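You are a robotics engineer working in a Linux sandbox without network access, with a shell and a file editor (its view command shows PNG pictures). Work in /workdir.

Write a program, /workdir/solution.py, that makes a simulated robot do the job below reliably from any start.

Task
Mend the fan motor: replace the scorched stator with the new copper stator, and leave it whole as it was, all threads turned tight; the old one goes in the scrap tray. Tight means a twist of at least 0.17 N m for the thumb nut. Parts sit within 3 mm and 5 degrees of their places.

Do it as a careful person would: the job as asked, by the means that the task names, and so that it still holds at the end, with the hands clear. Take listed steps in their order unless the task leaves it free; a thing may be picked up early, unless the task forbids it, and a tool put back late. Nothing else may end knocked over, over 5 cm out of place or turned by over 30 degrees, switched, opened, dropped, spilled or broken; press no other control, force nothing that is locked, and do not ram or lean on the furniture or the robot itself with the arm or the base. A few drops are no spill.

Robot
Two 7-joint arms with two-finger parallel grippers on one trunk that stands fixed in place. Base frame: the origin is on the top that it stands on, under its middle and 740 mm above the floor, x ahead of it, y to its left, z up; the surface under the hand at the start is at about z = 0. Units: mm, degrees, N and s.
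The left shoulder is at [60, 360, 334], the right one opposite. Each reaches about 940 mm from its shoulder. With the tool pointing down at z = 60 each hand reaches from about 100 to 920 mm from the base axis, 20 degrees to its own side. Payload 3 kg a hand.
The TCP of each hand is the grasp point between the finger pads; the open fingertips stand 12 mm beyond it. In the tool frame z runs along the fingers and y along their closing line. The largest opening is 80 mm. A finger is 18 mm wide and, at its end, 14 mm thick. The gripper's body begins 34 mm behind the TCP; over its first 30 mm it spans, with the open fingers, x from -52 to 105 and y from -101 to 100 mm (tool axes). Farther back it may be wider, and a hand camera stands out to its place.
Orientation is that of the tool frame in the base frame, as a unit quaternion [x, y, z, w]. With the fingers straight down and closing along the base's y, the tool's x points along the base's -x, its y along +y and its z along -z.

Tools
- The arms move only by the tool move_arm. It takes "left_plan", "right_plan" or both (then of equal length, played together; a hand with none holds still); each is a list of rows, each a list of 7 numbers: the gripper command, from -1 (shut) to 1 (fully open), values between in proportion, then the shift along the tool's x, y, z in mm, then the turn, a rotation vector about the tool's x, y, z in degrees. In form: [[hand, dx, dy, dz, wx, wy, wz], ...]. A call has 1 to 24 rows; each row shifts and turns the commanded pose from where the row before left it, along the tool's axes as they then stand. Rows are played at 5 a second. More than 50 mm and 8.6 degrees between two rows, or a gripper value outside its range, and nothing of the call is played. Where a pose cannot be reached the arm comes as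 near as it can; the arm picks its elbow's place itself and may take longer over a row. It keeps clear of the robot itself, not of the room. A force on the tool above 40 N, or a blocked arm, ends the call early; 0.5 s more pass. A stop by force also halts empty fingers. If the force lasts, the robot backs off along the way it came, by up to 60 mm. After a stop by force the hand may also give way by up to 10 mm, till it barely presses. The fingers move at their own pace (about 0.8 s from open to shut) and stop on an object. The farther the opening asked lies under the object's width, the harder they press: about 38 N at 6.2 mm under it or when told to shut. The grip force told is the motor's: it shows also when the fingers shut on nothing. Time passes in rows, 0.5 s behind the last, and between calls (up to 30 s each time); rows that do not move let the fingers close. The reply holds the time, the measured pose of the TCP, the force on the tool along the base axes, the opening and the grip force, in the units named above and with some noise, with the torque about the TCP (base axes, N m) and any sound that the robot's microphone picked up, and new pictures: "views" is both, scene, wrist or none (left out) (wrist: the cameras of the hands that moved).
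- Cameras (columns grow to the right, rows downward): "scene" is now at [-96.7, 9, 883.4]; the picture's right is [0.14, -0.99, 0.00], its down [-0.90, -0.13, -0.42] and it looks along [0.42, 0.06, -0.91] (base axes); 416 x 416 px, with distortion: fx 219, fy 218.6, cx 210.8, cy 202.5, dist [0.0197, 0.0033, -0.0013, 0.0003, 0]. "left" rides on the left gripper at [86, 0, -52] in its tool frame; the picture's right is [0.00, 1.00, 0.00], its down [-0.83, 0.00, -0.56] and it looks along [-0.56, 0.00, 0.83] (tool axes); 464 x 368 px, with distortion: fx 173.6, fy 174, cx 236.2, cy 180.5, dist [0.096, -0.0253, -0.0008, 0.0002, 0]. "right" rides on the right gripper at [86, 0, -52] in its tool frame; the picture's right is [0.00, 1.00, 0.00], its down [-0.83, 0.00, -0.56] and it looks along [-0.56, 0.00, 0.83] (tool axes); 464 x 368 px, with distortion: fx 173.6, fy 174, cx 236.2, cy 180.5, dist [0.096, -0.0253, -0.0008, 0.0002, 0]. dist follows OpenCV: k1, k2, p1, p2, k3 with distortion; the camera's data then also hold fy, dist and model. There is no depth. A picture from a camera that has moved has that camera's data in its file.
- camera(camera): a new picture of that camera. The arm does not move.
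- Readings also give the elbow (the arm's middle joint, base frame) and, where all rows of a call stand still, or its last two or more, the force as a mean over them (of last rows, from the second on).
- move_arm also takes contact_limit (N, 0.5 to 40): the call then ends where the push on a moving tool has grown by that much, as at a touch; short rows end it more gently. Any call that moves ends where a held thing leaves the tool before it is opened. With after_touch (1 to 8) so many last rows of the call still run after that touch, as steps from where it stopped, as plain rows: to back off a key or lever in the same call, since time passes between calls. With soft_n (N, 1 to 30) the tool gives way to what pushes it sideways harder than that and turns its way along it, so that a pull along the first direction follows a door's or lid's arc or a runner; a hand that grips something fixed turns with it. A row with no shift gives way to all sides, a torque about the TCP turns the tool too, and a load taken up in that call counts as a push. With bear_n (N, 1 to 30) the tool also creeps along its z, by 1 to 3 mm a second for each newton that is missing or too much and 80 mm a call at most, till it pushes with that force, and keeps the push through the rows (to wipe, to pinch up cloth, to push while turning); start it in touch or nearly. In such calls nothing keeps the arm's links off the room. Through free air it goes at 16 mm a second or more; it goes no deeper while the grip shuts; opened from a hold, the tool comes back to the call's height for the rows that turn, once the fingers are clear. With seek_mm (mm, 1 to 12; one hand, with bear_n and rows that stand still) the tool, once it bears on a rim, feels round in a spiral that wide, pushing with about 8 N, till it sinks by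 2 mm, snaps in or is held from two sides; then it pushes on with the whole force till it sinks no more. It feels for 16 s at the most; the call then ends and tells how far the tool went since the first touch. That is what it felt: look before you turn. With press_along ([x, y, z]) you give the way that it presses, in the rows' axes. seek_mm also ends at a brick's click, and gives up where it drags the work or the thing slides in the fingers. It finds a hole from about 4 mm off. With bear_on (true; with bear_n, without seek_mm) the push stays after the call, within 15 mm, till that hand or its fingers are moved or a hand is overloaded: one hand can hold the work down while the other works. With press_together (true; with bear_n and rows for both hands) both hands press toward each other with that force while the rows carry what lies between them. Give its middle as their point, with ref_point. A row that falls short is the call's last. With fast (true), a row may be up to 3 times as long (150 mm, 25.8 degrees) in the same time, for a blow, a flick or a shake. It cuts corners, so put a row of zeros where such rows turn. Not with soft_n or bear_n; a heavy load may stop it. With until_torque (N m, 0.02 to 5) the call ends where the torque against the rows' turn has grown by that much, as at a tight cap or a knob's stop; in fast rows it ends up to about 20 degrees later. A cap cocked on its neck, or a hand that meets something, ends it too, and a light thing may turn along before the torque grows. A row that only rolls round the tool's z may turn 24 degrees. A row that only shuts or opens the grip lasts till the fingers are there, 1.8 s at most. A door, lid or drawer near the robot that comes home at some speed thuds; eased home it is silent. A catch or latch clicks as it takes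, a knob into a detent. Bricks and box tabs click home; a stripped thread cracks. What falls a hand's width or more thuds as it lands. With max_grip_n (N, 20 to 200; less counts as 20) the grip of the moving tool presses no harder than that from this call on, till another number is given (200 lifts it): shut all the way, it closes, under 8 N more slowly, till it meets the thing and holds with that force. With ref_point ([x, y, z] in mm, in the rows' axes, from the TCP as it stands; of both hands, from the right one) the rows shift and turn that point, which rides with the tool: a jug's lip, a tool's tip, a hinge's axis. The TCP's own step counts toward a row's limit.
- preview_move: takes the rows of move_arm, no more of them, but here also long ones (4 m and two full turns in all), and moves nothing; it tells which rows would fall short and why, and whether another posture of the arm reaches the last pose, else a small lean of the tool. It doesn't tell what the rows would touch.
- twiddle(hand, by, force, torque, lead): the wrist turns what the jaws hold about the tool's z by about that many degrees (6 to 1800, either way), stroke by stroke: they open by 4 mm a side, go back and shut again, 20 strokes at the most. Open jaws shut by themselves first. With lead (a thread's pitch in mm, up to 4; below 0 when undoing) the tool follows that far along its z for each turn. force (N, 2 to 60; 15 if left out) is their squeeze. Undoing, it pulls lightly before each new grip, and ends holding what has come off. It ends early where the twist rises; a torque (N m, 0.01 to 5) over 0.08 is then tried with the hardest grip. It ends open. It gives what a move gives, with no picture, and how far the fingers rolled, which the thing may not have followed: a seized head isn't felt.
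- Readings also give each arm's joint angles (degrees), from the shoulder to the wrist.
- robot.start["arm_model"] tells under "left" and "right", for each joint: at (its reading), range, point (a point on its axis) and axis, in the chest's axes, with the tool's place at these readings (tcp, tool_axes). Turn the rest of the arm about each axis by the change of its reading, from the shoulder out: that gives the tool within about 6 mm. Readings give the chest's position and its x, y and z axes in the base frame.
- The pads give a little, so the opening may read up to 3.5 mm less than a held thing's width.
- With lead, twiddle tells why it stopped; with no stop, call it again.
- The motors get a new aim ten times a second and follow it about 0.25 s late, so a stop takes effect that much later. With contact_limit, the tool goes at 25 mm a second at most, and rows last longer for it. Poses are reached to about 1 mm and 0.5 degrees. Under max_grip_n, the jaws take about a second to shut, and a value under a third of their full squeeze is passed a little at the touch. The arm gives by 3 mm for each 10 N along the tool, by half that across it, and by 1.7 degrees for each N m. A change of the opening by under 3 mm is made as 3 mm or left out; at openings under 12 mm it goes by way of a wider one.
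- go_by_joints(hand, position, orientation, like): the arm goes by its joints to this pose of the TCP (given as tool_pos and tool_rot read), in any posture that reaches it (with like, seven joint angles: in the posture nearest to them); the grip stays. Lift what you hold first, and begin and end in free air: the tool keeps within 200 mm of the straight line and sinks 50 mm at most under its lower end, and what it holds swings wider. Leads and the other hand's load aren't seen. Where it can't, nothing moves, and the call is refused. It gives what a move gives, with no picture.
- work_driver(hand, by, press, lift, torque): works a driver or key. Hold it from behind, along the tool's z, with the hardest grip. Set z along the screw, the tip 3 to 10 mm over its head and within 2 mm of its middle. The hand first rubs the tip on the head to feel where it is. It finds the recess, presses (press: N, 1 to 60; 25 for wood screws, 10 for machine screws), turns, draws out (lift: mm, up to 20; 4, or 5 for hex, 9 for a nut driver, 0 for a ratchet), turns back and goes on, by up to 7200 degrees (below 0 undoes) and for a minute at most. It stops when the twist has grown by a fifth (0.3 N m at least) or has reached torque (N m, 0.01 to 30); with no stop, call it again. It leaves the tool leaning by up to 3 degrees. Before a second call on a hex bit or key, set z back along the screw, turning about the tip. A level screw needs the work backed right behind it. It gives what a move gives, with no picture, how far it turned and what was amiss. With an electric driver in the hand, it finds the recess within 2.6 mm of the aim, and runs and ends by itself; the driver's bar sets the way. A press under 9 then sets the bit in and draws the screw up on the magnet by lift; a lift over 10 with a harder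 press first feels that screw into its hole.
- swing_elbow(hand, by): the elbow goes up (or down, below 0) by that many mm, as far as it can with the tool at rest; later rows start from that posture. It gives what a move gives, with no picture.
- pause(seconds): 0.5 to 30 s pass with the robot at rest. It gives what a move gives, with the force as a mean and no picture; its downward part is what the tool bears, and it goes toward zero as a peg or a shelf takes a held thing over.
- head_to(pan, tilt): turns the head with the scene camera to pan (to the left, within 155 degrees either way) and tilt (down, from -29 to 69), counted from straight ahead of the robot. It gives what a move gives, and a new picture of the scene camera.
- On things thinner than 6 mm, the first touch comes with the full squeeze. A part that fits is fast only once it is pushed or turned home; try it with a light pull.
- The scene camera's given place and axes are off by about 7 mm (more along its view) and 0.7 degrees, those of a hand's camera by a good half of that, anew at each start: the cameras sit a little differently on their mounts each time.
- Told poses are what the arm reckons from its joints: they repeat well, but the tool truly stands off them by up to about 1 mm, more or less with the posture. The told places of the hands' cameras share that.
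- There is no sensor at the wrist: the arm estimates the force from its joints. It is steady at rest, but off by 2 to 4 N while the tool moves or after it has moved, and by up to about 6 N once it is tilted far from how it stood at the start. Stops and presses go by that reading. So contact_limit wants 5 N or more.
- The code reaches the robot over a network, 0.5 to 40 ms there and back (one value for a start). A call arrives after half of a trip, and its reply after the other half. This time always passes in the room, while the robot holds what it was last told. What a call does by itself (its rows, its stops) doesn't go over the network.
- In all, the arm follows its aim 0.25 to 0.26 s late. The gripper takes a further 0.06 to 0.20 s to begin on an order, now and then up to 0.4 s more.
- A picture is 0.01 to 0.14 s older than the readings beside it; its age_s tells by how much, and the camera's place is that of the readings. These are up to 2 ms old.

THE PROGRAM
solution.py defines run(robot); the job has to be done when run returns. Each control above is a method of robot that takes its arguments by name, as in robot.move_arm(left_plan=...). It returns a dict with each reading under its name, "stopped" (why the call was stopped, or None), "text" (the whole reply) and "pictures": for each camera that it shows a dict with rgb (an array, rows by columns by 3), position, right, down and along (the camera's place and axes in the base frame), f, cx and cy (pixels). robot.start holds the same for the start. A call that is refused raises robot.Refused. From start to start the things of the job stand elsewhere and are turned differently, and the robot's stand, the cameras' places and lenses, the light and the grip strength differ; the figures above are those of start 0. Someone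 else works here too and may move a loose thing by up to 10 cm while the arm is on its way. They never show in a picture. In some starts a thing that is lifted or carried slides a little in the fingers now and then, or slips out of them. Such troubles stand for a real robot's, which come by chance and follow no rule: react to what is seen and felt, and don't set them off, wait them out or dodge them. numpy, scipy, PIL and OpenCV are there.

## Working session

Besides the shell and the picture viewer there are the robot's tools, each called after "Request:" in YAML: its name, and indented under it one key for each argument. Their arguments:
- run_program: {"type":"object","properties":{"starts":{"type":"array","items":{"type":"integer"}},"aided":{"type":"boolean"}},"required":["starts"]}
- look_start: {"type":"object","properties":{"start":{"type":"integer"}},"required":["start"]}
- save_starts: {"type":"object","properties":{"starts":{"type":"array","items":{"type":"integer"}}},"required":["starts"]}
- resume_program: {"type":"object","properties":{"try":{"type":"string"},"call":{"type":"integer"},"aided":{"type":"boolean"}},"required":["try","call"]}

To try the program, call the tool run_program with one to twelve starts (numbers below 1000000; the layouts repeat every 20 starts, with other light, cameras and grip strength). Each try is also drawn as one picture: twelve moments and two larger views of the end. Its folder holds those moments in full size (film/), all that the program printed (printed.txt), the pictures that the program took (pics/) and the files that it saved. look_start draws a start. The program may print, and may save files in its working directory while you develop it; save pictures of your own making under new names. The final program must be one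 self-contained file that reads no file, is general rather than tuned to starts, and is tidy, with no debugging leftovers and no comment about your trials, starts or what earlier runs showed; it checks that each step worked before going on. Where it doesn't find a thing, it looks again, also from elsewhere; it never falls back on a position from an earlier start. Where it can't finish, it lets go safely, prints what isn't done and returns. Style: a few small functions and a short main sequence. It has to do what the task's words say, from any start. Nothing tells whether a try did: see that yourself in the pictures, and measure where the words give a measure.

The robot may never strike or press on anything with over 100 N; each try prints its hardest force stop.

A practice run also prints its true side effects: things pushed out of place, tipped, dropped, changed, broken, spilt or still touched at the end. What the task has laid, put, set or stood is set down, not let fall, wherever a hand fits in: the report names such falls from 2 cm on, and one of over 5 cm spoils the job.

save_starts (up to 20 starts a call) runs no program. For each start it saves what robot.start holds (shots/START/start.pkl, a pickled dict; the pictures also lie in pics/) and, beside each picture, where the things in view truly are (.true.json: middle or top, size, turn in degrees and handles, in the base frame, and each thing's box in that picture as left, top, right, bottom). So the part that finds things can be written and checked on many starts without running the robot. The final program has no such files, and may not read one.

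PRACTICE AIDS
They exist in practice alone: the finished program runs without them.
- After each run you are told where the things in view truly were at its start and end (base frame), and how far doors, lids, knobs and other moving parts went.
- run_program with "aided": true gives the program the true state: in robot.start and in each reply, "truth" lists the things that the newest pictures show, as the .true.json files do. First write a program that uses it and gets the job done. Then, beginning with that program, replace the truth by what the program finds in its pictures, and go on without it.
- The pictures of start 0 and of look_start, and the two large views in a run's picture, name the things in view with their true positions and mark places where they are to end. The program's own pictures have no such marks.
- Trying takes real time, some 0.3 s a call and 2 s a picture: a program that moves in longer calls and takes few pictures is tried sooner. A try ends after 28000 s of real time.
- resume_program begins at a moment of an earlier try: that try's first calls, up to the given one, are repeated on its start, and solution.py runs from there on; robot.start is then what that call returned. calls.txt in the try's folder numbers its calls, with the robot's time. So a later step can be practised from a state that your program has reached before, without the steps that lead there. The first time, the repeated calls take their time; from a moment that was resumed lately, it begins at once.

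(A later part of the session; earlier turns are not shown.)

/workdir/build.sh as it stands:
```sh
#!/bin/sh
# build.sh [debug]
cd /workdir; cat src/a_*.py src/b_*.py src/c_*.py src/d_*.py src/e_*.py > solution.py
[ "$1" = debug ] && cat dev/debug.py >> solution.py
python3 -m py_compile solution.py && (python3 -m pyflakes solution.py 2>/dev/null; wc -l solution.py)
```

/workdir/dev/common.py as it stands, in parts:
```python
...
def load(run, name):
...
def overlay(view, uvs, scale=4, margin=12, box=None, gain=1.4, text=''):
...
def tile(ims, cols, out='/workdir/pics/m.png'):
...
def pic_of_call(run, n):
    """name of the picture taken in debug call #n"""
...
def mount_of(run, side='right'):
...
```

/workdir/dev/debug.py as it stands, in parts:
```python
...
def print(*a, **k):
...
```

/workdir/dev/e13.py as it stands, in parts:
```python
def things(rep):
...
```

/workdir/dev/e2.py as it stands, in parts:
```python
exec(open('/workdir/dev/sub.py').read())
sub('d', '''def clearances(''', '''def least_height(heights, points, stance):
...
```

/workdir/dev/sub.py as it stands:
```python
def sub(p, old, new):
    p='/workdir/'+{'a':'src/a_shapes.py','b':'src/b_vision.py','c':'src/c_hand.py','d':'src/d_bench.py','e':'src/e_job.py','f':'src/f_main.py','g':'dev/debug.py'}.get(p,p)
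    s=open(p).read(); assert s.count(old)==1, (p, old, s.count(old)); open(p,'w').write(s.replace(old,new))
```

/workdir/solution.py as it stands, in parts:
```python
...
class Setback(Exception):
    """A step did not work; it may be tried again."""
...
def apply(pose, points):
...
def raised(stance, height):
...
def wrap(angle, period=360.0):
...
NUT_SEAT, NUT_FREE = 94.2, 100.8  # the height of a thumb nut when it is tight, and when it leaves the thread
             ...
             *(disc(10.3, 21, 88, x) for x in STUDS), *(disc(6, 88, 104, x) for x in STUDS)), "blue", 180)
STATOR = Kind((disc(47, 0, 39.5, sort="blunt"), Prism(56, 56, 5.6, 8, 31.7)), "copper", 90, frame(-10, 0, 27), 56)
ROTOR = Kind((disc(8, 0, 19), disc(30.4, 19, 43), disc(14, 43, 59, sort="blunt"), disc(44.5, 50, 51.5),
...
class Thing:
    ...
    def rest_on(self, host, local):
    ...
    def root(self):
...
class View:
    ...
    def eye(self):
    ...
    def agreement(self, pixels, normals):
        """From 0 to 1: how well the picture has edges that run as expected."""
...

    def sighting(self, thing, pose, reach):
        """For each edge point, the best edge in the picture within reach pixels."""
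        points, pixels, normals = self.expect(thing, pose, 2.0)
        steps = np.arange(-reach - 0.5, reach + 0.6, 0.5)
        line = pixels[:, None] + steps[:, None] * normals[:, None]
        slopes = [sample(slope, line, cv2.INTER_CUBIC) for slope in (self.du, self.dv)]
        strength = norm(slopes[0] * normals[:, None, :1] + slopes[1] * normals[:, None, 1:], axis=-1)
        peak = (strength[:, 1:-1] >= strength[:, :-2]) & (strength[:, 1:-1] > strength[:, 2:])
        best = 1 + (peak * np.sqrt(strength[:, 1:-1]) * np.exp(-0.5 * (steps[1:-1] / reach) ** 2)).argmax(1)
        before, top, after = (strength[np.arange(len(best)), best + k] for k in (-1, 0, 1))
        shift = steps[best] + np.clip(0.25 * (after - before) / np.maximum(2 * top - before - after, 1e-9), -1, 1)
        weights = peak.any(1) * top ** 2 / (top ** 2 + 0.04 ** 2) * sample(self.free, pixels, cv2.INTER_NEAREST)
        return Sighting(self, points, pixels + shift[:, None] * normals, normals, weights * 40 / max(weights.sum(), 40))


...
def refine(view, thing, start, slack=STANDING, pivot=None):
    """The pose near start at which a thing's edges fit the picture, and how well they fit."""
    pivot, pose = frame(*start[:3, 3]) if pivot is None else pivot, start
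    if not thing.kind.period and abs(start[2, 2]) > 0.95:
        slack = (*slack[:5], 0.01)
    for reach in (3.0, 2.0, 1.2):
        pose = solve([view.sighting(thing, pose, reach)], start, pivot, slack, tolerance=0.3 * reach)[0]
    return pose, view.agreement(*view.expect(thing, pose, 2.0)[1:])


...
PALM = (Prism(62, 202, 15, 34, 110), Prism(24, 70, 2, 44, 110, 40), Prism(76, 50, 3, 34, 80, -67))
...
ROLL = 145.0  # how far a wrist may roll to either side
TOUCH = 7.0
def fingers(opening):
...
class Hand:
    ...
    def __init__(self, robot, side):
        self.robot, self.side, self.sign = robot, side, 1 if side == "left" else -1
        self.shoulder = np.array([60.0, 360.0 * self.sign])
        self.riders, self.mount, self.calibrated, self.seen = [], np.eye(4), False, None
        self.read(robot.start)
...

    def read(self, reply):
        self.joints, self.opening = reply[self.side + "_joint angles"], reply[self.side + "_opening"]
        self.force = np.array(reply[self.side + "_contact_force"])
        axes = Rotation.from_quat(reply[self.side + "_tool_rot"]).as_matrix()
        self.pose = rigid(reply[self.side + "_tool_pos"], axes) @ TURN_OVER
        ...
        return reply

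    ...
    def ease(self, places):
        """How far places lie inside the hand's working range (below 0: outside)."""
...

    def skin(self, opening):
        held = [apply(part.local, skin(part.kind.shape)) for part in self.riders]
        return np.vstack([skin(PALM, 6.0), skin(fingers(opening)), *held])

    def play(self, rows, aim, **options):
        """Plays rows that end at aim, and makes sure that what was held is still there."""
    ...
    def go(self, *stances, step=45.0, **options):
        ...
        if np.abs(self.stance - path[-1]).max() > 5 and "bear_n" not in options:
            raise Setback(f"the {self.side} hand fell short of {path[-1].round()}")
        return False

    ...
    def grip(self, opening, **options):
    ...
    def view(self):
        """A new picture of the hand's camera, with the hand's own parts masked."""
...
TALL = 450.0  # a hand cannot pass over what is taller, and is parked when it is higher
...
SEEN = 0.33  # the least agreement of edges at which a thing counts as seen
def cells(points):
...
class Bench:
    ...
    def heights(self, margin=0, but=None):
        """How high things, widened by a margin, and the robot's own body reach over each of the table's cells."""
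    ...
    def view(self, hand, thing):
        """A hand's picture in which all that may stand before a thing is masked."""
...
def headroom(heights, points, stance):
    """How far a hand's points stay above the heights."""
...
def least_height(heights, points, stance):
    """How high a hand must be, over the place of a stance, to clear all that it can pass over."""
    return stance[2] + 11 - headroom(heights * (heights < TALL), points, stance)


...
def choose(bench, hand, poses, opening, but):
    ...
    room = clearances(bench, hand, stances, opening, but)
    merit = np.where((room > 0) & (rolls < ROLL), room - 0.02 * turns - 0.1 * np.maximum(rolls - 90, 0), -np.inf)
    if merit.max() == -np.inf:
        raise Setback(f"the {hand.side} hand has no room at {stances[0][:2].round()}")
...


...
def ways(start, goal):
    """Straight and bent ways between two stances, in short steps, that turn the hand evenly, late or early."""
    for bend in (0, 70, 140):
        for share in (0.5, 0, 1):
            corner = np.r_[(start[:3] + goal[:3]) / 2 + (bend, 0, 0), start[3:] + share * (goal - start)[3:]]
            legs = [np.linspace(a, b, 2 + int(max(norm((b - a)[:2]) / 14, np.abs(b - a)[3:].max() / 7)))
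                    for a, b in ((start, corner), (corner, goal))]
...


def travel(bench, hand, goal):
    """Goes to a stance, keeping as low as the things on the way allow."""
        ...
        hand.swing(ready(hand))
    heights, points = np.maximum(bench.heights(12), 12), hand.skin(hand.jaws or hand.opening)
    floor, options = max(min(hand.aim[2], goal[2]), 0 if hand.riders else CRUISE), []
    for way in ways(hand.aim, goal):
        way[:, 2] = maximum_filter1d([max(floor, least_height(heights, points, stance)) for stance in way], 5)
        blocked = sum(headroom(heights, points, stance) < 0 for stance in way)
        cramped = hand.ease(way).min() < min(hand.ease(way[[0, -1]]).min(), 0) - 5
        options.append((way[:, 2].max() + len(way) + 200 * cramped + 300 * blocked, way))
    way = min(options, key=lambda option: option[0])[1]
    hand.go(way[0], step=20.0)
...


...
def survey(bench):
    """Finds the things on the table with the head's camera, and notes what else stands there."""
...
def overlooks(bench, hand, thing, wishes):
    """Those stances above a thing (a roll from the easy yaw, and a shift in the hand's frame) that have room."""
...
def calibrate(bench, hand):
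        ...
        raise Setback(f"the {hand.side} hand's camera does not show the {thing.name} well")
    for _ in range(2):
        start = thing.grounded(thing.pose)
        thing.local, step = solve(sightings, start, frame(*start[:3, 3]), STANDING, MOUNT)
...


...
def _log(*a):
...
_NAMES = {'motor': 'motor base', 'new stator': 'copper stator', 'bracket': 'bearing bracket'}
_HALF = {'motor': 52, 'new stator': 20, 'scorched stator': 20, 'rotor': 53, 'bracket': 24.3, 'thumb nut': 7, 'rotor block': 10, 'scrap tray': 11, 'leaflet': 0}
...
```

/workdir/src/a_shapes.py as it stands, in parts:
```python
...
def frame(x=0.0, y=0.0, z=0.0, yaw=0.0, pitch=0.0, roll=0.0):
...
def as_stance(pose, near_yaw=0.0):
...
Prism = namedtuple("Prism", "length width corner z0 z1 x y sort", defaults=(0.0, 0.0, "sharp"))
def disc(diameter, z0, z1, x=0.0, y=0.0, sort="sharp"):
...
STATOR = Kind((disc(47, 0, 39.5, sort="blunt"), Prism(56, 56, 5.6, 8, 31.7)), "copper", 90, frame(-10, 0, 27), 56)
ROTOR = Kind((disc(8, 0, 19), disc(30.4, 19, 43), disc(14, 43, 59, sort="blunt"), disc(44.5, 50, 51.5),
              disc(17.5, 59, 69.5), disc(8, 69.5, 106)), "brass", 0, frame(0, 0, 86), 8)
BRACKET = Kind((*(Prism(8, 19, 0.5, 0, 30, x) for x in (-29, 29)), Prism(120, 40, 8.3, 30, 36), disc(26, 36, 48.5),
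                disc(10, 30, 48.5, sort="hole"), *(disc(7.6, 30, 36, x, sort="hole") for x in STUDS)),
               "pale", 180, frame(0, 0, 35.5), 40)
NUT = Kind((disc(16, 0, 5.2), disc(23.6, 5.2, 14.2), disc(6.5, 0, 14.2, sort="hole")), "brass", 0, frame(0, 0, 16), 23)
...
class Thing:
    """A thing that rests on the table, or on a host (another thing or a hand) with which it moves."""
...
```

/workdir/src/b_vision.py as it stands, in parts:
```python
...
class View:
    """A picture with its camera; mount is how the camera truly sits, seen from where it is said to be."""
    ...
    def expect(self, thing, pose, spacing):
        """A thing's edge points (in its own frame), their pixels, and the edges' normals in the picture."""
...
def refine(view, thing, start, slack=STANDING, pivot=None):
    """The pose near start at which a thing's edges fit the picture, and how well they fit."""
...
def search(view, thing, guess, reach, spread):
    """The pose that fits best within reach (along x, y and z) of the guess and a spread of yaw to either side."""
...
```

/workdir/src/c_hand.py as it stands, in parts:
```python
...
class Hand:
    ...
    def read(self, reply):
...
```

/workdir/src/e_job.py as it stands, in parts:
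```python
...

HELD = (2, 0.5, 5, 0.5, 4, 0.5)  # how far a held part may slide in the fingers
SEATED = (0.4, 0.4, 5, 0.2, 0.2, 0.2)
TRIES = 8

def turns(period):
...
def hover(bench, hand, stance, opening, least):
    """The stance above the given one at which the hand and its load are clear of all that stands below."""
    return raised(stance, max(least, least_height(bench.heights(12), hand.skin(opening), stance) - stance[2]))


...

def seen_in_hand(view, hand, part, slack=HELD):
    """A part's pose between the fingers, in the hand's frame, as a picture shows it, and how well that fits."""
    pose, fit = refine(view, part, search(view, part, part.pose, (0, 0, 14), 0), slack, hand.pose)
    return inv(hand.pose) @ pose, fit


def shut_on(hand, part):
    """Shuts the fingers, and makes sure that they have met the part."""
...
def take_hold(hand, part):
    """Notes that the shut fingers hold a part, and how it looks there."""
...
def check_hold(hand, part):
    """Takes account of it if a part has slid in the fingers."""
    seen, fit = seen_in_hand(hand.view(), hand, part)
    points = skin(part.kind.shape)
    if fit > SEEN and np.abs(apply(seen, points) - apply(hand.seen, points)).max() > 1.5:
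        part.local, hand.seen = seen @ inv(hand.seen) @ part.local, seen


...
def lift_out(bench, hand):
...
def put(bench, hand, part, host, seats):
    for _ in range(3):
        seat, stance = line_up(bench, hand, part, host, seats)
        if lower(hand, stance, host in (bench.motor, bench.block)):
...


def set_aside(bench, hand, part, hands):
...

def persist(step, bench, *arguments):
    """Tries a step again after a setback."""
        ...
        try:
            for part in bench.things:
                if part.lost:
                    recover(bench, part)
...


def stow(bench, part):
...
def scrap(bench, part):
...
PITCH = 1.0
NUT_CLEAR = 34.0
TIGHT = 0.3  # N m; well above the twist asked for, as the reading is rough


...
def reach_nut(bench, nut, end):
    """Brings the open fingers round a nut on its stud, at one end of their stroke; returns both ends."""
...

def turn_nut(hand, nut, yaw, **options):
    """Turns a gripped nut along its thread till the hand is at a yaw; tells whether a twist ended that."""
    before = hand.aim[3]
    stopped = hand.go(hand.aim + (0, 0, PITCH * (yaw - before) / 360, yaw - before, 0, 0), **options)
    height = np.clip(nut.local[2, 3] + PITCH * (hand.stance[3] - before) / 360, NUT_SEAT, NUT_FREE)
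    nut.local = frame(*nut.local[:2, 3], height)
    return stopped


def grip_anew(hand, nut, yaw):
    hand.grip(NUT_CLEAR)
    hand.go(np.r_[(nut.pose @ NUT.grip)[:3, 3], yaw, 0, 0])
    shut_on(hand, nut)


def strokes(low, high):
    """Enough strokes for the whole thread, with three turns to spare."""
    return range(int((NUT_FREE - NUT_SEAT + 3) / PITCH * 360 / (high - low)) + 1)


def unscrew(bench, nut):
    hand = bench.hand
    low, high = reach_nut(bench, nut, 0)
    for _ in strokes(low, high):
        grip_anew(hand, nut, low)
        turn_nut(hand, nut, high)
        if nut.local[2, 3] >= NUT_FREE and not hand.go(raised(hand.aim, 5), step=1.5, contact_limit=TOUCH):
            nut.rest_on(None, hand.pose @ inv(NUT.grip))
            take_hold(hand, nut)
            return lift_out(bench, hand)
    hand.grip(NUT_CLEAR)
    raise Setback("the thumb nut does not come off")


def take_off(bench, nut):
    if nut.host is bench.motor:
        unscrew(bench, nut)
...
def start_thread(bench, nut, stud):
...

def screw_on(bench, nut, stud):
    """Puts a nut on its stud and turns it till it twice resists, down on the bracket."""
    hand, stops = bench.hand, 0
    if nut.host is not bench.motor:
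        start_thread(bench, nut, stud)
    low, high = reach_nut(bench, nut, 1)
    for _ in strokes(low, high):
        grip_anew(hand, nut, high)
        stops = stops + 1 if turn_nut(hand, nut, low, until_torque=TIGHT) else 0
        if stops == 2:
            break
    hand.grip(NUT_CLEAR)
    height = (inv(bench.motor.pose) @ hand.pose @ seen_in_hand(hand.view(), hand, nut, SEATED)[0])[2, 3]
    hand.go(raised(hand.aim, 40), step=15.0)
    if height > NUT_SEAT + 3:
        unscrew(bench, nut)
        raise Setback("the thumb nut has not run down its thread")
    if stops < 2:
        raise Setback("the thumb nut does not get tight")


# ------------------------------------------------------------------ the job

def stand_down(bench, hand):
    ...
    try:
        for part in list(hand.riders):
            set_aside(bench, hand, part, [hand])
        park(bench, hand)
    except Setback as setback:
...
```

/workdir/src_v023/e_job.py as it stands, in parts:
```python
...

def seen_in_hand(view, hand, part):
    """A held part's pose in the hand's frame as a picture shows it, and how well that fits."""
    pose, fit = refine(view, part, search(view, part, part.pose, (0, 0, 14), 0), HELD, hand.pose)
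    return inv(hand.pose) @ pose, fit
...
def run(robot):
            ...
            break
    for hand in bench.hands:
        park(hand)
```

```bash
cd /workdir && cat > dev/t22.py <<'E'
exec(open('/workdir/dev/common.py').read())
TURN_OVER = np.diag([-1.0, 1.0, -1.0, 1.0])
def inhand(run,n,kind):
    L=[l for l in open(f'/workdir/runs/{run}/log.txt') if f' #{n} ' in l]
    st=np.array(re.search(r"\} \[(.*?)\] o",L[0]).group(1).split(','),float)
    m=re.search(r'seen \[(.*?)\] kept \[(.*?)\]',L[1]); seen,kept=(frame(*np.array(m.group(i).split(),float)) for i in (1,2))
    side='left' if '. l move' in L[0] else 'right'
    v=View(load(run,pic_of_call(run,n)),mount_of(run,side)); t=Thing('p',kind,None,frame(*st)@kept)
    return v,t,frame(*st),seen,kept
if __name__=='__main__':
    ims=[]
    for run,n in (('027_start7',297),('027_start7',302),('027_start8',258),('027_start8',263)):
        v,t,h,seen,kept=inhand(run,n,STATOR)
        ims.append(overlay(v,[v.expect(t,h@kept,3)[1]],3,box=(140,90,330,270),text=f'{run} {n}'))
    tile(ims,2)
E
python3 dev/t22.py
```

```text
(no output)
```

View /workdir/pics/m.png

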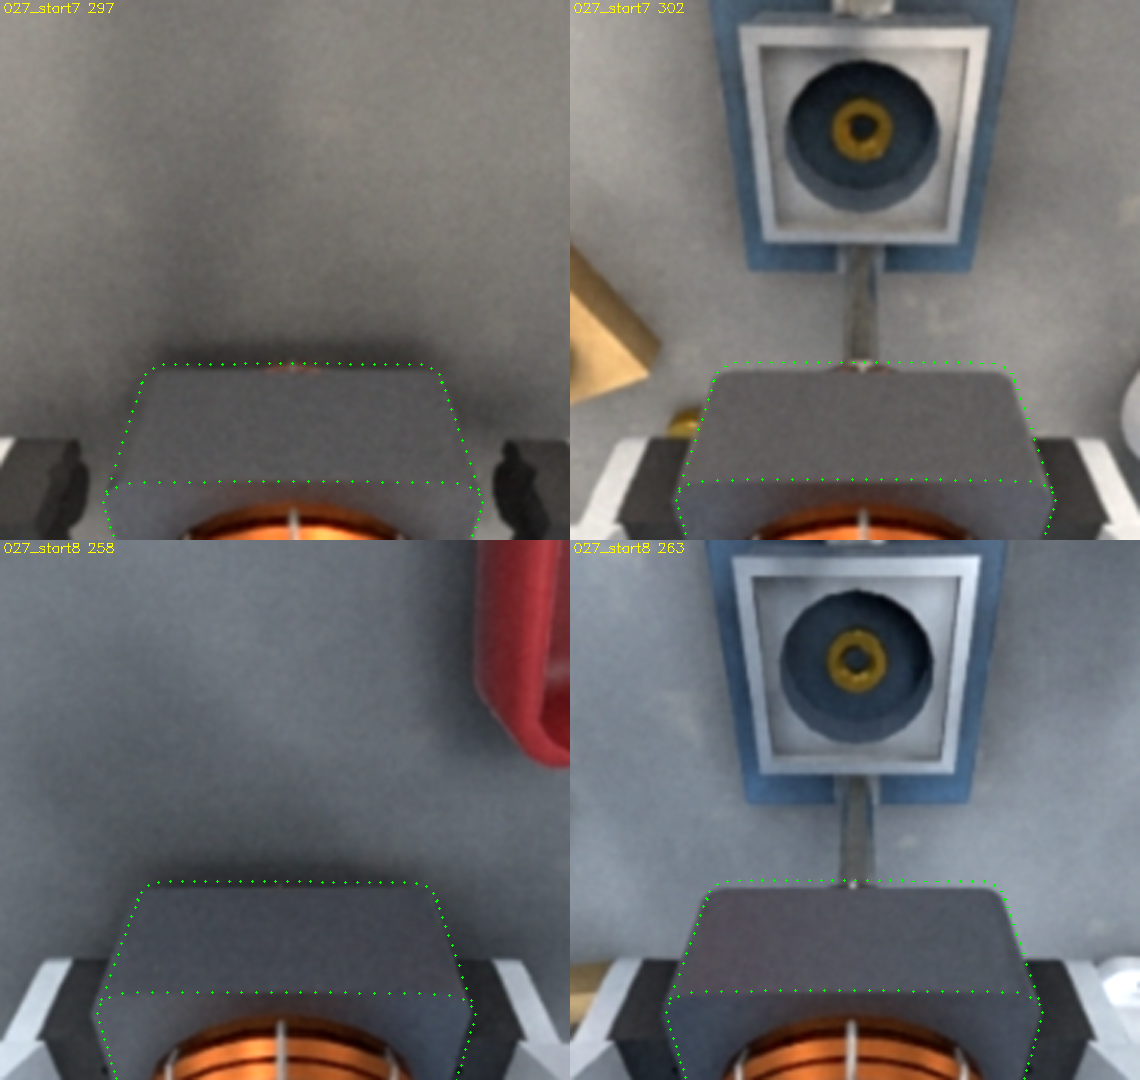

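```bash
cd /workdir && cat > dev/t23.py <<'E'
exec(open('/workdir/dev/t22.py').read().split("if __name__")[0])
np.set_printoptions(suppress=True,precision=2,linewidth=200)
cases={}
for run in ('027_start0','027_start6','027_start8','027_start9'):
    for l in open(f'/workdir/runs/{run}/log.txt'):
        m=re.search(r'#(\d+) inhand (.*) fit .* kept \[(.*?)\]',l)
        if m and float(m.group(3).split()[2])<0: cases.setdefault(m.group(2),[]).append((run,int(m.group(1))))
HELD=(0.15,0.15,5,0.1,4,0.1)
def test(name,kind):
    out=[]
    for run,n in cases[name]:
        v,t,h,seen,kept=inhand(run,n,kind); v.free[318:]=0
        pose,fit=refine(v,t,search(v,t,t.pose,(0,0,14),0),HELD,h)
        out.append(np.r_[(as_stance(inv(h)@pose)-as_stance(kept))[[0,2,4]],fit])
    out=np.array(out); print(name,len(out),out.mean(0),out.std(0))
for z0 in (8,9,9.7,10.4):
    for z1 in (31.7,):
        k=STATOR._replace(shape=(disc(47,0,39.5,sort='blunt'),Prism(56,56,5.6,z0,z1))); print(z0,z1)
        test('new stator',k); test('scorched stator',k)
test('thumb nut',NUT); test('rotor',ROTOR); test('bracket',BRACKET)
E
python3 dev/t23.py
```

```text
8 31.7
new stator 8 [-0.08  0.05  0.01  0.65] [0.36 0.35 0.62 0.03]
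scorched stator 10 [ 0.07 -1.53 -0.16  0.55] [0.62 1.12 1.08 0.15]
9 31.7
new stator 8 [ 0.09  0.09 -0.13  0.75] [0.17 0.24 0.37 0.04]
scorched stator 10 [-0.32 -1.87  0.47  0.6 ] [0.72 1.36 1.35 0.15]
9.7 31.7
new stator 8 [-0.3  -0.1   0.35  0.77] [0.12 0.23 0.14 0.03]
scorched stator 10 [-0.55 -2.08  0.77  0.6 ] [0.86 1.44 1.61 0.17]
10.4 31.7
new stator 8 [-0.59 -0.32  0.77  0.75] [0.3  0.36 0.43 0.04]
scorched stator 10 [-0.36 -1.96  0.43  0.56] [0.34 1.05 0.65 0.17]
thumb nut 32 [-0.05 -0.53  0.27  0.78] [0.49 1.27 1.73 0.06]
rotor 16 [-0.02  0.12  0.01  0.52] [0.7  0.65 0.46 0.06]
bracket 16 [-0.2  -0.08  0.2   0.66] [0.24 0.49 0.41 0.1 ]
```

```bash
cd /workdir && cat > dev/e4.py <<'E'
exec(open('/workdir/dev/sub.py').read())
sub('a', 'Prism(56, 56, 5.6, 8, 31.7)', 'Prism(56, 56, 5.6, 9.2, 31.7)')
sub('e', 'HELD = (2, 0.5, 5, 0.5, 4, 0.5)', 'HELD = (0.15, 0.15, 5, 0.1, 4, 0.1)')
sub('e', 'SEATED = (0.4, 0.4, 5, 0.2, 0.2, 0.2)\n', '')
sub('e', 'def seen_in_hand(view, hand, part, slack=HELD):', 'def seen_in_hand(view, hand, part):')
sub('e', '(0, 0, 14), 0), slack, hand.pose)', '(0, 0, 14), 0), HELD, hand.pose)')
sub('e', '''    seen, fit = seen_in_hand(hand.view(), hand, part)
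    points = skin(part.kind.shape)
    if fit > SEEN and np.abs(apply(seen, points) - apply(hand.seen, points)).max() > 1.5:
''', '''    view, points = hand.view(), skin(part.kind.shape)
    seen, fit = seen_in_hand(view, hand, part)
    if (fit > max(SEEN, view.fit(part, hand.pose @ hand.seen) + 0.1)
            and np.abs(apply(seen, points) - apply(hand.seen, points)).max() > 1.2):
''')
sub('b', '''    def sighting(self''', '''    def fit(self, thing, pose):
        return self.agreement(*self.expect(thing, pose, 2.0)[1:])

    def sighting(self''')
sub('b', 'return pose, view.agreement(*view.expect(thing, pose, 2.0)[1:])', 'return pose, view.fit(thing, pose)')
sub('c', '''        self.force = np.array(reply[self.side + "_contact_force"])
''', '''        self.torque = reply[self.side + "_wrist_torque"][2]
''')
sub('c', 'self.riders, self.mount, self.calibrated, self.seen = [], np.eye(4), False, None',
    'self.riders, self.mount, self.calibrated, self.seen, self.barred = [], np.eye(4), False, None, []')
sub('c', '''            raise Setback(f"the {self.side} hand fell short''', '''            self.barred.append(path[-1])
            raise Setback(f"the {self.side} hand fell short''')
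sub('c', 'return np.vstack([skin(PALM, 6.0), skin(fingers(opening)), *held])', 'return np.vstack([skin(PALM, 9.0), skin(fingers(opening), 5.0), *held])')
sub('c', '''    def skin(self, opening):''', '''    def doubt(self, stance):
        """How much a stance is like those that the arm has failed to reach."""
        return sum(np.exp(-norm((stance - other) / (60, 60, 300, 30, 15, 15)) ** 2) for other in self.barred)

    def skin(self, opening):''')
sub('d', '''    merit = np.where((room > 0) & (rolls < ROLL), room - 0.02 * turns - 0.1 * np.maximum(rolls - 90, 0), -np.inf)
''', '''    merit = room - 0.02 * turns - 0.1 * np.maximum(rolls - 90, 0) - [60 * hand.doubt(stance) for stance in stances]
    merit[(room == 0) | (rolls > ROLL)] = -np.inf
''')
sub('d', '''    for bend in (0, 70, 140):
        for share in (0.5, 0, 1):
            corner = np.r_[(start[:3] + goal[:3]) / 2 + (bend, 0, 0), start[3:] + share * (goal - start)[3:]]
''', '''    middle, round_about = (start + goal)[:3] / 2, [90 * frame(yaw=yaw)[:3, 0] for yaw in range(0, 360, 45)]
    places = [middle + (bend, 0, 0) for bend in (0, 70, 140)]
    if norm((goal - start)[:2]) > 50:
        places += [end[:3] + offset for end in (start, goal) for offset in round_about]
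    for place in places:
        for share in (0.5, 0, 1) if np.abs(goal - start)[3:].max() > 20 else (0.5,):
            corner = np.r_[place, start[3:] + share * (goal - start)[3:]]
''')
sub('d', '''        way[:, 2] = maximum_filter1d([max(floor, least_height(heights, points, stance)) for stance in way], 5)
        blocked = sum(headroom(heights, points, stance) < 0 for stance in way)
        cramped = hand.ease(way).min() < min(hand.ease(way[[0, -1]]).min(), 0) - 5
        options.append((way[:, 2].max() + len(way) + 200 * cramped + 300 * blocked, way))
''', '''        least, blocked = np.array([least_height(heights, points, stance) for stance in way]).T
        way[:, 2] = maximum_filter1d(np.maximum(least, floor), 3)
        cramped = hand.ease(way).min() < min(hand.ease(way[[0, -1]]).min(), 0) - 5
        options.append((len(way) + (way[:, 2] - floor).sum() / 20 + 100 * cramped + 200 * blocked.sum(), way))
''')
sub('d', '''    """How high a hand must be, over the place of a stance, to clear all that it can pass over."""
    return stance[2] + 11 - headroom(heights * (heights < TALL), points, stance)
''', '''    """How high a hand must be over the place of a stance, and whether something too tall is in its way there."""
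    placed = apply(frame(*stance), points)
    below = heights[cells(placed)]
    return stance[2] + 11 + (below * (below < TALL) - placed[:, 2]).max(), below.max() >= TALL
''')
sub('e', 'hand.skin(opening), stance) - stance[2]))', 'hand.skin(opening), stance)[0] - stance[2]))')
sub('d', 'heights, points = np.maximum(bench.heights(12), 12)', 'heights, points = np.maximum(bench.heights(12), 10)')
s = open('/workdir/src/e_job.py').read()
a, b = s.index('def turn_nut('), s.index('def take_off(')
s = s[:a] + '''def turn_nut(hand, nut, yaw, **options):
    """Turns a gripped nut along its thread, towards a yaw of the hand."""
    before = hand.aim[3]
    hand.go(hand.aim + (0, 0, PITCH * (yaw - before) / 360, yaw - before, 0, 0), **options)
    height = np.clip(nut.local[2, 3] + PITCH * (hand.stance[3] - before) / 360, NUT_SEAT, NUT_FREE)
    nut.local = frame(*nut.local[:2, 3], height)


def stroke(hand, nut, start, end):
    """Grips a nut anew and turns it, though only a little way against resistance; returns how far."""
    aim, last_bit = np.r_[(nut.pose @ NUT.grip)[:3, 3], start, 0, 0], 10 * np.sign(end - start)
    hand.grip(NUT_CLEAR)
    hand.go(aim)
    shut_on(hand, nut)
    pulled = hand.stance - aim
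    turn_nut(hand, nut, end - last_bit, until_torque=RESISTS)
    turn_nut(hand, nut, hand.aim[3] + last_bit)
    # The nut draws the hand to where its stud truly is.
    nut.root.local = frame(*0.35 * (pulled + hand.stance - aim)[:2]) @ nut.root.local
    return abs(hand.stance[3] - start)


def unscrew(bench, nut):
    hand, turned = bench.hand, 0.0
    low, high = reach_nut(bench, nut, 0)
    while turned < MOST_TURNING:
        turned += max(stroke(hand, nut, low, high), 60)
        if nut.local[2, 3] >= NUT_FREE and not hand.go(raised(hand.aim, 5), step=1.5, contact_limit=TOUCH):
            nut.rest_on(None, hand.pose @ inv(NUT.grip))
            take_hold(hand, nut)
            return lift_out(bench, hand)
    hand.grip(NUT_CLEAR)
    raise Setback("the thumb nut does not come off")


''' + s[b:]
a, b = s.index('def screw_on('), s.index('# ------------------------------------------------------------------ the job')
s = s[:a] + '''def screw_on(bench, nut, stud):
    """Puts a nut on its stud and turns it till it has twice resisted hard, down on the bracket."""
    hand, turned, resisted = bench.hand, 0.0, 0
    if nut.host is not bench.motor:
        start_thread(bench, nut, stud)
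    low, high = reach_nut(bench, nut, 1)
    while turned < MOST_TURNING and resisted < 2:
        turned += max(stroke(hand, nut, high, high - 18 if resisted else low), 60)
        loaded = hand.torque
        hand.grip(NUT_CLEAR)
        resisted = resisted + 1 if loaded - hand.torque > RESISTS else 0
    height = (inv(bench.motor.pose) @ hand.pose @ seen_in_hand(hand.view(), hand, nut)[0])[2, 3]
    hand.go(raised(hand.aim, 40), step=15.0)
    if height > NUT_SEAT + 3:
        unscrew(bench, nut)
        raise Setback("the thumb nut has not run down its thread")
    if resisted < 2:
        raise Setback("the thumb nut does not get tight")


''' + s[b:]
open('/workdir/src/e_job.py', 'w').write(s)
sub('e', '''TIGHT = 0.3  # N m; well above the twist asked for, as the reading is rough
''', '''RESISTS = 0.22  # N m; somewhat more than a tight nut has to hold
MOST_TURNING = 360 * ((NUT_FREE - NUT_SEAT) / PITCH + 3)
''')
sub('e', '''    for _ in range(3):
        seat, stance = line_up''', '''    for _ in range(2):
        seat, stance = line_up''')
sub('e', '''def persist(step''', '''def set_down(bench, hand):
    for part in list(hand.riders):
        if part is bench.rotor:
            put(bench, hand, part, bench.block, [frame(z=2) @ turn for turn in turns(0)])
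        else:
            set_aside(bench, hand, part, [hand])


def persist(step''')
sub('e', '''            for part in bench.things:
''', '''            for hand in bench.hands:
                set_down(bench, hand)
            for part in bench.things:
''')
sub('e', '''        for part in list(hand.riders):
            set_aside(bench, hand, part, [hand])
        park''', '''        set_down(bench, hand)
        park''')
E
python3 dev/e4.py && ./build.sh debug && cat > dev/x28.py <<'E'

import random, pickle
def _run(robot):
    rnd = random.Random(int(abs(robot.start['left_tool_pos'][0]) * 977 + abs(robot.start['right_joint angles'][0]) * 131) + SALT)
    bench = Bench(robot); motor = bench.motor
    survey(bench); hand = bench.hand
    data = []
    def dropped(part, goal):
        # carry with an injected drop while the part is over or near the motor
        real_go = hand.go; state = {'left': rnd.uniform(0, 95), 'start': part.pose[:2, 3].copy()}
        def go(*stances, **k):
            if not hand.riders or 'contact_limit' in k: return real_go(*stances, **k)
            for i, s in enumerate(stances):
                if norm((frame(*s) @ part.local)[:2, 3] - state['start']) > state['left']:
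                    real_go(*stances[:i + 1], **k)
                    pose = part.pose; part.rest_on(None, pose); part.lost = True
                    hand.grip(part.kind.width + 16.0)
                    raise Setback('dropped')
            return real_go(*stances, **k)
        hand.go = go
        try: goal()
        except Setback as s: _log('PRINT', s)
        hand.go = real_go
        if not part.lost: return
        last = part.pose
        hand.go(np.r_[hand.aim[:2], max(hand.aim[2], 170), hand.aim[3:]], step=15.0); hand.grip(80.0)
        robot.pause(seconds=1)
        rep = robot.camera(camera='scene')
        def truth(rep):
            ts = [t for t in rep.get('truth', []) if t['name'] == _NAMES.get(part.name, part.name) and 'centre' in t]
            return [t for t in ts if all(norm(np.array(t['centre']) - apply(o.pose, np.array([0, 0, 7]))) > 6 for o in bench.nuts if o is not part and part.kind is NUT)]
        ts = truth(rep) + truth(robot.camera(camera=hand.side))
        entry = dict(name=part.name, last=last, mount=hand.mount, things={i: (t.name, t.pose, t.host.name if isinstance(t.host, Thing) else None) for i, t in enumerate(bench.things)}, index=bench.things.index(part), shots=[])
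        def shoot(tag):
            for stance in overlooks(bench, hand, part, ((-80, 50, 0, 70), (0, 50, 0, 70), (80, 50, 0, 70))):
                travel(bench, hand, np.r_[stance[:2], max(stance[2], 165), stance[3:]])
                rep = hand.play([np.zeros(6)], hand.aim, views='wrist')
                entry['shots'].append((tag, dict(rep['pictures'][hand.side]), hand.pose, hand.opening)); ts.extend(truth(rep))
        part.local = frame(*last[:2, 3]); shoot('last')
        if ts:
            t = ts[-1]; entry['truth'] = t
            _log('LIES', part.name, 'from', (inv(motor.pose) @ last)[:3, 3].round(), 'to', apply(inv(motor.pose), np.array(t['centre'])).round(), 'tilt', t['tilt'], 'yaw', round(wrap(t['yaw'] - as_stance(motor.pose)[3])))
            part.local = frame(*t['centre']) @ frame(z=-_HALF[part.name])
            if norm(np.array(t['centre'][:2]) - last[:2, 3]) > 35: shoot('near')
        else: _log('LIES', part.name, 'unseen')
        part.lost = False
        data.append(entry); pickle.dump(data, open('drops.pkl', 'wb'))
        on_motor = not ts or (np.abs(apply(inv(motor.pose), np.array(t['centre']))[:2]) < (66, 48)).all() and t['centre'][2] > 45
        if on_motor: raise Setback('in the way')
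    todo = [(bench.nuts[0], lambda: take_off(bench, bench.nuts[0])), (bench.nuts[1], lambda: take_off(bench, bench.nuts[1])),
            (bench.bracket, lambda: stow(bench, bench.bracket)), (bench.rotor, lambda: fit(bench, bench.rotor, bench.block, 2.0, 0)),
            (bench.old, lambda: scrap(bench, bench.old))]
    spare = rnd.choice((0, 2, 3))
    try:
        for k, (part, step) in enumerate(todo):
            if k < spare: step()
            else: dropped(part, step)
    except Setback as s: _log('PRINT', s)
E
(echo; echo "SALT = 1"; cat dev/x28.py) >> solution.py
```

```text
1221 solution.py
```

Request:
run_program:
  starts: [0,5,6,8,10,11,12,15,16,18]
  aided: true

```text
start 0: the program ran to its end; ended at 432 s after 283 calls; force stops 0; side effects: none; picture: runs/028_start0/film.png
truly, at the start (base frame, mm): motor base middle [255.0, 141.0, 52.0], turned -132.0 degrees; copper stator middle [314.0, -30.0, 20.0], turned 19.0 degrees; bearing bracket middle [255.0, 141.0, 82.0], turned -132.0 degrees; thumb nut middle [287.0, 176.0, 101.0], turned -132.0 degrees; thumb nut middle [223.0, 105.0, 101.0], turned -132.0 degrees; scorched stator middle [255.0, 141.0, 47.0], turned -132.0 degrees; scrap top [290.0, -170.0, 4.0], turned -90.0 degrees; fan motor leaflet middle [558.0, 180.0, 133.0], turned -100.0 degrees; rotor block middle [360.0, 270.0, 10.0], turned -90.0 degrees; scrap tray middle [290.0, -170.0, 11.0], turned -90.0 degrees
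truly, at the end (base frame, mm): motor base middle [255.0, 141.0, 52.0], turned -132.0 degrees; copper stator middle [314.0, -30.0, 20.0], turned 20.0 degrees; rotor middle [255.0, 140.0, 71.0], turned -129.0 degrees; thrust collar middle [254.0, 140.0, 82.0], turned -127.0 degrees; bearing bracket middle [334.0, 52.0, 20.0], turned -165.0 degrees; thumb nut middle [268.0, 64.0, 11.0], turned -54.0 degrees; thumb nut middle [278.0, 42.0, 7.0], turned -157.0 degrees; scorched stator middle [255.0, 140.0, 47.0], turned -131.0 degrees; scrap top [290.0, -170.0, 4.0], turned -90.0 degrees; rotor block middle [360.0, 270.0, 10.0], turned -90.0 degrees; fan motor leaflet middle [558.0, 180.0, 133.0], turned -100.0 degrees; scrap tray middle [290.0, -170.0, 11.0], turned -90.0 degrees

start 5: the program ran to its end; ended at 388 s after 248 calls; force stops 0; side effects: mo burnt was dropped, not set down; picture: runs/028_start5/film.png
truly, at the start (base frame, mm): motor base middle [150.0, 51.0, 52.0], turned -80.0 degrees; copper stator middle [298.0, -19.0, 20.0], turned 18.0 degrees; bearing bracket middle [150.0, 51.0, 82.0], turned -80.0 degrees; thumb nut middle [141.0, 98.0, 101.0], turned -80.0 degrees; thumb nut middle [158.0, 3.0, 101.0], turned -80.0 degrees; scorched stator middle [150.0, 51.0, 47.0], turned -80.0 degrees; scrap top [290.0, -170.0, 4.0], turned -90.0 degrees; fan motor leaflet middle [579.0, 51.0, 133.0], turned -91.0 degrees; rotor block middle [360.0, 270.0, 10.0], turned -90.0 degrees; scrap tray middle [290.0, -170.0, 11.0], turned -90.0 degrees
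truly, at the end (base frame, mm):

start 6: the program ran to its end; ended at 475 s after 314 calls; force stops 0; side effects: none; picture: runs/028_start6/film.png
truly, at the start (base frame, mm): motor base middle [321.0, 120.0, 52.0], turned -59.0 degrees; copper stator middle [328.0, -43.0, 20.0], turned 142.0 degrees; bearing bracket middle [321.0, 120.0, 82.0], turned -59.0 degrees; scorched stator middle [321.0, 120.0, 47.0], turned -59.0 degrees; scrap top [290.0, -170.0, 4.0], turned -90.0 degrees; fan motor leaflet middle [579.0, 121.0, 133.0], turned -90.0 degrees; rotor block middle [360.0, 270.0, 10.0], turned -90.0 degrees
truly, at the end (base frame, mm): motor base middle [320.0, 121.0, 52.0], turned -58.0 degrees; copper stator middle [328.0, -43.0, 20.0], turned 142.0 degrees; rotor middle [379.0, 187.0, 22.0], turned -39.0 degrees; bearing bracket middle [153.0, 100.0, 20.0], turned -26.0 degrees; thumb nut middle [168.0, 46.0, 7.0], turned -6.0 degrees; thumb nut middle [226.0, -4.0, 8.0], turned 120.0 degrees; scorched stator middle [212.0, 30.0, 22.0], turned -84.0 degrees; scrap top [290.0, -170.0, 4.0], turned -90.0 degrees; scrap tray middle [290.0, -170.0, 11.0], turned -90.0 degrees; rotor block middle [360.0, 270.0, 10.0], turned -90.0 degrees; fan motor leaflet middle [579.0, 121.0, 133.0], turned -90.0 degrees

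start 8: the program ran to its end; ended at 319 s after 200 calls; force stops 0; side effects: none; picture: runs/028_start8/film.png
truly, at the start (base frame, mm): motor base middle [180.0, 77.0, 52.0], turned -97.0 degrees; copper stator middle [393.0, -25.0, 20.0], turned 146.0 degrees; bearing bracket middle [180.0, 77.0, 82.0], turned -97.0 degrees; thumb nut middle [186.0, 125.0, 101.0], turned -97.0 degrees; thumb nut middle [174.0, 30.0, 101.0], turned -97.0 degrees; scorched stator middle [180.0, 77.0, 47.0], turned -97.0 degrees; scrap top [261.0, -87.0, 4.0], turned -23.0 degrees; fan motor leaflet middle [623.0, -6.0, 133.0], turned -93.0 degrees; rotor block middle [360.0, 270.0, 10.0], turned -90.0 degrees; scrap tray middle [261.0, -87.0, 11.0], turned -23.0 degrees
truly, at the end (base frame, mm): motor base middle [180.0, 77.0, 52.0], turned -97.0 degrees; copper stator middle [393.0, -25.0, 20.0], turned 146.0 degrees; rotor middle [180.0, 77.0, 71.0], turned -97.0 degrees; bearing bracket middle [180.0, 76.0, 83.0], turned -96.0 degrees; scorched stator middle [180.0, 77.0, 47.0], turned -97.0 degrees; scrap top [261.0, -87.0, 4.0], turned -23.0 degrees; scrap tray middle [261.0, -87.0, 11.0], turned -23.0 degrees; rotor block middle [360.0, 270.0, 10.0], turned -90.0 degrees

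start 10: the program ran to its end; ended at 418 s after 265 calls; force stops 0; side effects: mo burnt was dropped, not set down; picture: runs/028_start10/film.png
truly, at the start (base frame, mm): motor base middle [166.0, 67.0, 52.0], turned -113.0 degrees; copper stator middle [324.0, 26.0, 20.0], turned -29.0 degrees; bearing bracket middle [166.0, 67.0, 82.0], turned -113.0 degrees; thumb nut middle [185.0, 111.0, 101.0], turned -113.0 degrees; thumb nut middle [147.0, 22.0, 101.0], turned -113.0 degrees; scorched stator middle [166.0, 67.0, 47.0], turned -113.0 degrees; scrap top [290.0, -170.0, 4.0], turned -90.0 degrees; fan motor leaflet middle [542.0, 160.0, 133.0], turned -100.0 degrees; scrap tray middle [290.0, -170.0, 11.0], turned -90.0 degrees; rotor block middle [360.0, 270.0, 10.0], turned -90.0 degrees; primary coil middle [340.0, -405.0, 14.0], turned -90.0 degrees
truly, at the end (base frame, mm): motor base middle [166.0, 65.0, 52.0], turned -112.0 degrees; copper stator middle [327.0, 26.0, 20.0], turned -25.0 degrees; rotor middle [262.0, 77.0, 53.0], turned -108.0 degrees; thrust collar middle [263.0, 77.0, 64.0], turned -108.0 degrees; bearing bracket middle [446.0, -144.0, 25.0], turned -105.0 degrees; thumb nut middle [304.0, 180.0, 7.0], turned 17.0 degrees; thumb nut middle [328.0, 120.0, 7.0], turned -158.0 degrees; scorched stator middle [260.0, 12.0, 28.0], turned -107.0 degrees; scrap top [290.0, -170.0, 4.0], turned -90.0 degrees; scrap tray middle [290.0, -170.0, 11.0], turned -90.0 degrees; rotor block middle [360.0, 270.0, 10.0], turned -90.0 degrees; fan motor leaflet middle [542.0, 160.0, 133.0], turned -100.0 degrees; primary coil middle [250.0, -405.0, 14.0], turned -90.0 degrees

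start 11: the program ran to its end; ended at 450 s after 296 calls; force stops 0; side effects: mo scrap was pushed out of place; mo burnt was dropped, not set down; picture: runs/028_start11/film.png
truly, at the start (base frame, mm): motor base middle [310.0, 105.0, 52.0], turned -103.0 degrees; copper stator middle [184.0, -38.0, 20.0], turned 23.0 degrees; bearing bracket middle [310.0, 105.0, 82.0], turned -103.0 degrees; thumb nut middle [321.0, 152.0, 101.0], turned -103.0 degrees; thumb nut middle [300.0, 58.0, 101.0], turned -103.0 degrees; scorched stator middle [310.0, 105.0, 47.0], turned -103.0 degrees; scrap top [153.0, 123.0, 4.0], turned 8.0 degrees; fan motor leaflet middle [529.0, 166.0, 133.0], turned -93.0 degrees; rotor block middle [310.0, 320.0, 10.0], turned -90.0 degrees
truly, at the end (base frame, mm): motor base middle [311.0, 105.0, 52.0], turned -102.0 degrees; copper stator middle [184.0, -38.0, 20.0], turned 23.0 degrees; rotor middle [239.0, 211.0, 22.0], turned 38.0 degrees; thrust collar middle [231.0, 219.0, 23.0], turned 38.0 degrees; bearing bracket middle [410.0, 9.0, 25.0], turned -93.0 degrees; thumb nut middle [268.0, -68.0, 7.0], turned 12.0 degrees; thumb nut middle [333.0, -72.0, 7.0], turned 91.0 degrees; scorched stator middle [188.0, 83.0, 20.0], turned -6.0 degrees; scrap top [91.0, 122.0, 4.0], turned -7.0 degrees; scrap tray middle [91.0, 122.0, 11.0], turned -7.0 degrees; rotor block middle [310.0, 320.0, 10.0], turned -90.0 degrees; fan motor leaflet middle [530.0, 167.0, 133.0], turned -92.0 degrees

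start 12: the program ran to its end; ended at 464 s after 302 calls; force stops 0; side effects: mo scrap was pushed out of place; mo burnt was dropped, not set down; picture: runs/028_start12/film.png
truly, at the start (base frame, mm): motor base middle [357.0, 27.0, 52.0], turned -81.0 degrees; copper stator middle [137.0, 230.0, 20.0], turned -144.0 degrees; rotor middle [357.0, 27.0, 71.0], turned -81.0 degrees; bearing bracket middle [357.0, 27.0, 82.0], turned -81.0 degrees; thumb nut middle [350.0, 75.0, 101.0], turned -81.0 degrees; thumb nut middle [364.0, -20.0, 101.0], turned -81.0 degrees; scorched stator middle [357.0, 27.0, 47.0], turned -81.0 degrees; scrap top [290.0, -170.0, 4.0], turned -90.0 degrees; fan motor leaflet middle [614.0, 145.0, 133.0], turned -92.0 degrees; rotor block middle [360.0, 270.0, 10.0], turned -90.0 degrees; primary coil middle [340.0, -405.0, 14.0], turned -90.0 degrees; scrap tray middle [290.0, -170.0, 11.0], turned -90.0 degrees; fibre spacer middle [342.0, -498.0, 20.0], turned -90.0 degrees; iron yoke middle [430.0, -540.0, 12.0], turned -90.0 degrees; primary coil middle [250.0, -405.0, 14.0], turned -90.0 degrees
truly, at the end (base frame, mm): motor base middle [358.0, 27.0, 52.0], turned -82.0 degrees; copper stator middle [137.0, 230.0, 20.0], turned -144.0 degrees; rotor middle [489.0, 80.0, 22.0], turned 93.0 degrees; bearing bracket middle [269.0, 26.0, 25.0], turned -60.0 degrees; thumb nut middle [311.0, 73.0, 25.0], turned -180.0 degrees; thumb nut middle [287.0, -53.0, 7.0], turned 149.0 degrees; scorched stator middle [348.0, -155.0, 20.0], turned 109.0 degrees; scrap top [264.0, -235.0, 4.0], turned -98.0 degrees; scrap tray middle [264.0, -235.0, 11.0], turned -98.0 degrees; primary coil middle [340.0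, -405.0, 14.0], turned -90.0 degrees; primary coil middle [250.0, -405.0, 14.0], turned -90.0 degrees; fibre spacer middle [342.0, -498.0, 20.0], turned -90.0 degrees; fibre spacer middle [258.0, -498.0, 20.0], turned -90.0 degrees; fan motor leaflet middle [614.0, 145.0, 133.0], turned -92.0 degrees; spacer board middle [300.0, -540.0, 9.0], turned -90.0 degrees; rotor block middle [360.0, 270.0, 10.0], turned -90.0 degrees

start 15: the program ran to its end; ended at 168 s after 90 calls; force stops 0; side effects: none; picture: runs/028_start15/film.png
truly, at the start (base frame, mm): motor base middle [200.0, 91.0, 52.0], turned -140.0 degrees; copper stator middle [416.0, 62.0, 20.0], turned 101.0 degrees; bearing bracket middle [200.0, 91.0, 82.0], turned -140.0 degrees; thumb nut middle [237.0, 122.0, 101.0], turned -140.0 degrees; thumb nut middle [163.0, 60.0, 101.0], turned -140.0 degrees; scorched stator middle [200.0, 91.0, 47.0], turned -140.0 degrees; scrap top [283.0, -85.0, 4.0], turned 21.0 degrees; fan motor leaflet middle [582.0, 53.0, 133.0], turned -95.0 degrees
truly, at the end (base frame, mm): motor base middle [200.0, 90.0, 52.0], turned -139.0 degrees; copper stator middle [416.0, 62.0, 20.0], turned 101.0 degrees; bearing bracket middle [200.0, 90.0, 83.0], turned -139.0 degrees; thumb nut middle [236.0, 121.0, 101.0], turned -139.0 degrees; thumb nut middle [304.0, 289.0, 7.0], turned 37.0 degrees; scorched stator middle [200.0, 90.0, 47.0], turned -139.0 degrees; scrap top [283.0, -85.0, 4.0], turned 21.0 degrees; rotor block middle [360.0, 170.0, 10.0], turned -90.0 degrees; fan motor leaflet middle [582.0, 53.0, 133.0], turned -95.0 degrees; scrap tray middle [283.0, -85.0, 11.0], turned 21.0 degrees

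start 16: the program ran to its end; ended at 385 s after 242 calls; force stops 0; side effects: none; picture: runs/028_start16/film.png
truly, at the start (base frame, mm): motor base middle [372.0, 55.0, 52.0], turned -39.0 degrees; copper stator middle [136.0, 179.0, 20.0], turned 169.0 degrees; rotor middle [372.0, 55.0, 71.0], turned -39.0 degrees; bearing bracket middle [372.0, 55.0, 82.0], turned -39.0 degrees; thumb nut middle [335.0, 86.0, 101.0], turned -39.0 degrees; thumb nut middle [409.0, 25.0, 101.0], turned -39.0 degrees; scorched stator middle [372.0, 55.0, 47.0], turned -39.0 degrees; scrap top [186.0, 35.0, 4.0], turned 144.0 degrees; fan motor leaflet middle [602.0, 175.0, 133.0], turned -85.0 degrees; rotor block middle [360.0, 270.0, 10.0], turned -90.0 degrees; primary coil middle [340.0, -405.0, 14.0], turned -90.0 degrees; primary coil middle [250.0, -405.0, 14.0], turned -90.0 degrees
truly, at the end (base frame, mm): motor base middle [370.0, 55.0, 52.0], turned -39.0 degrees; copper stator middle [136.0, 179.0, 20.0], turned 169.0 degrees; rotor middle [368.0, 88.0, 111.0], turned -40.0 degrees; thrust collar middle [368.0, 89.0, 122.0], turned -40.0 degrees; bearing bracket middle [351.0, -123.0, 25.0], turned 8.0 degrees; thumb nut middle [377.0, -121.0, 7.0], turned 137.0 degrees; thumb nut middle [436.0, -111.0, 7.0], turned -37.0 degrees; scorched stator middle [370.0, 55.0, 47.0], turned -39.0 degrees; scrap top [186.0, 35.0, 4.0], turned 144.0 degrees; scrap tray middle [186.0, 35.0, 11.0], turned 144.0 degrees; rotor block middle [360.0, 270.0, 10.0], turned -90.0 degrees; fan motor leaflet middle [602.0, 175.0, 133.0], turned -85.0 degrees

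start 18: the program ran to its end; ended at 399 s after 251 calls; force stops 0; side effects: mo burnt was dropped, not set down; picture: runs/028_start18/film.png
truly, at the start (base frame, mm): motor base middle [229.0, 136.0, 52.0], turned -65.0 degrees; copper stator middle [417.0, 77.0, 20.0], turned -39.0 degrees; rotor middle [229.0, 136.0, 71.0], turned -65.0 degrees; bearing bracket middle [229.0, 136.0, 82.0], turned -65.0 degrees; thumb nut middle [209.0, 179.0, 101.0], turned -65.0 degrees; thumb nut middle [249.0, 92.0, 101.0], turned -65.0 degrees; scorched stator middle [229.0, 136.0, 47.0], turned -65.0 degrees; scrap top [290.0, -70.0, 4.0], turned -90.0 degrees; rotor block middle [360.0, 370.0, 10.0], turned -90.0 degrees; fan motor leaflet middle [603.0, 250.0, 133.0], turned -95.0 degrees
truly, at the end (base frame, mm): motor base middle [229.0, 137.0, 52.0], turned -65.0 degrees; copper stator middle [417.0, 77.0, 20.0], turned -39.0 degrees; rotor middle [324.0, 197.0, 22.0], turned -60.0 degrees; bearing bracket middle [464.0, -63.0, 25.0], turned -75.0 degrees; scorched stator middle [234.0, 128.0, 55.0], turned -33.0 degrees; scrap top [290.0, -70.0, 4.0], turned -90.0 degrees; scrap tray middle [290.0, -70.0, 11.0], turned -90.0 degrees; rotor block middle [360.0, 370.0, 10.0], turned -90.0 degrees; primary coil middle [250.0, -305.0, 14.0], turned -90.0 degrees; fan motor leaflet middle [603.0, 250.0, 133.0], turned -95.0 degrees
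```

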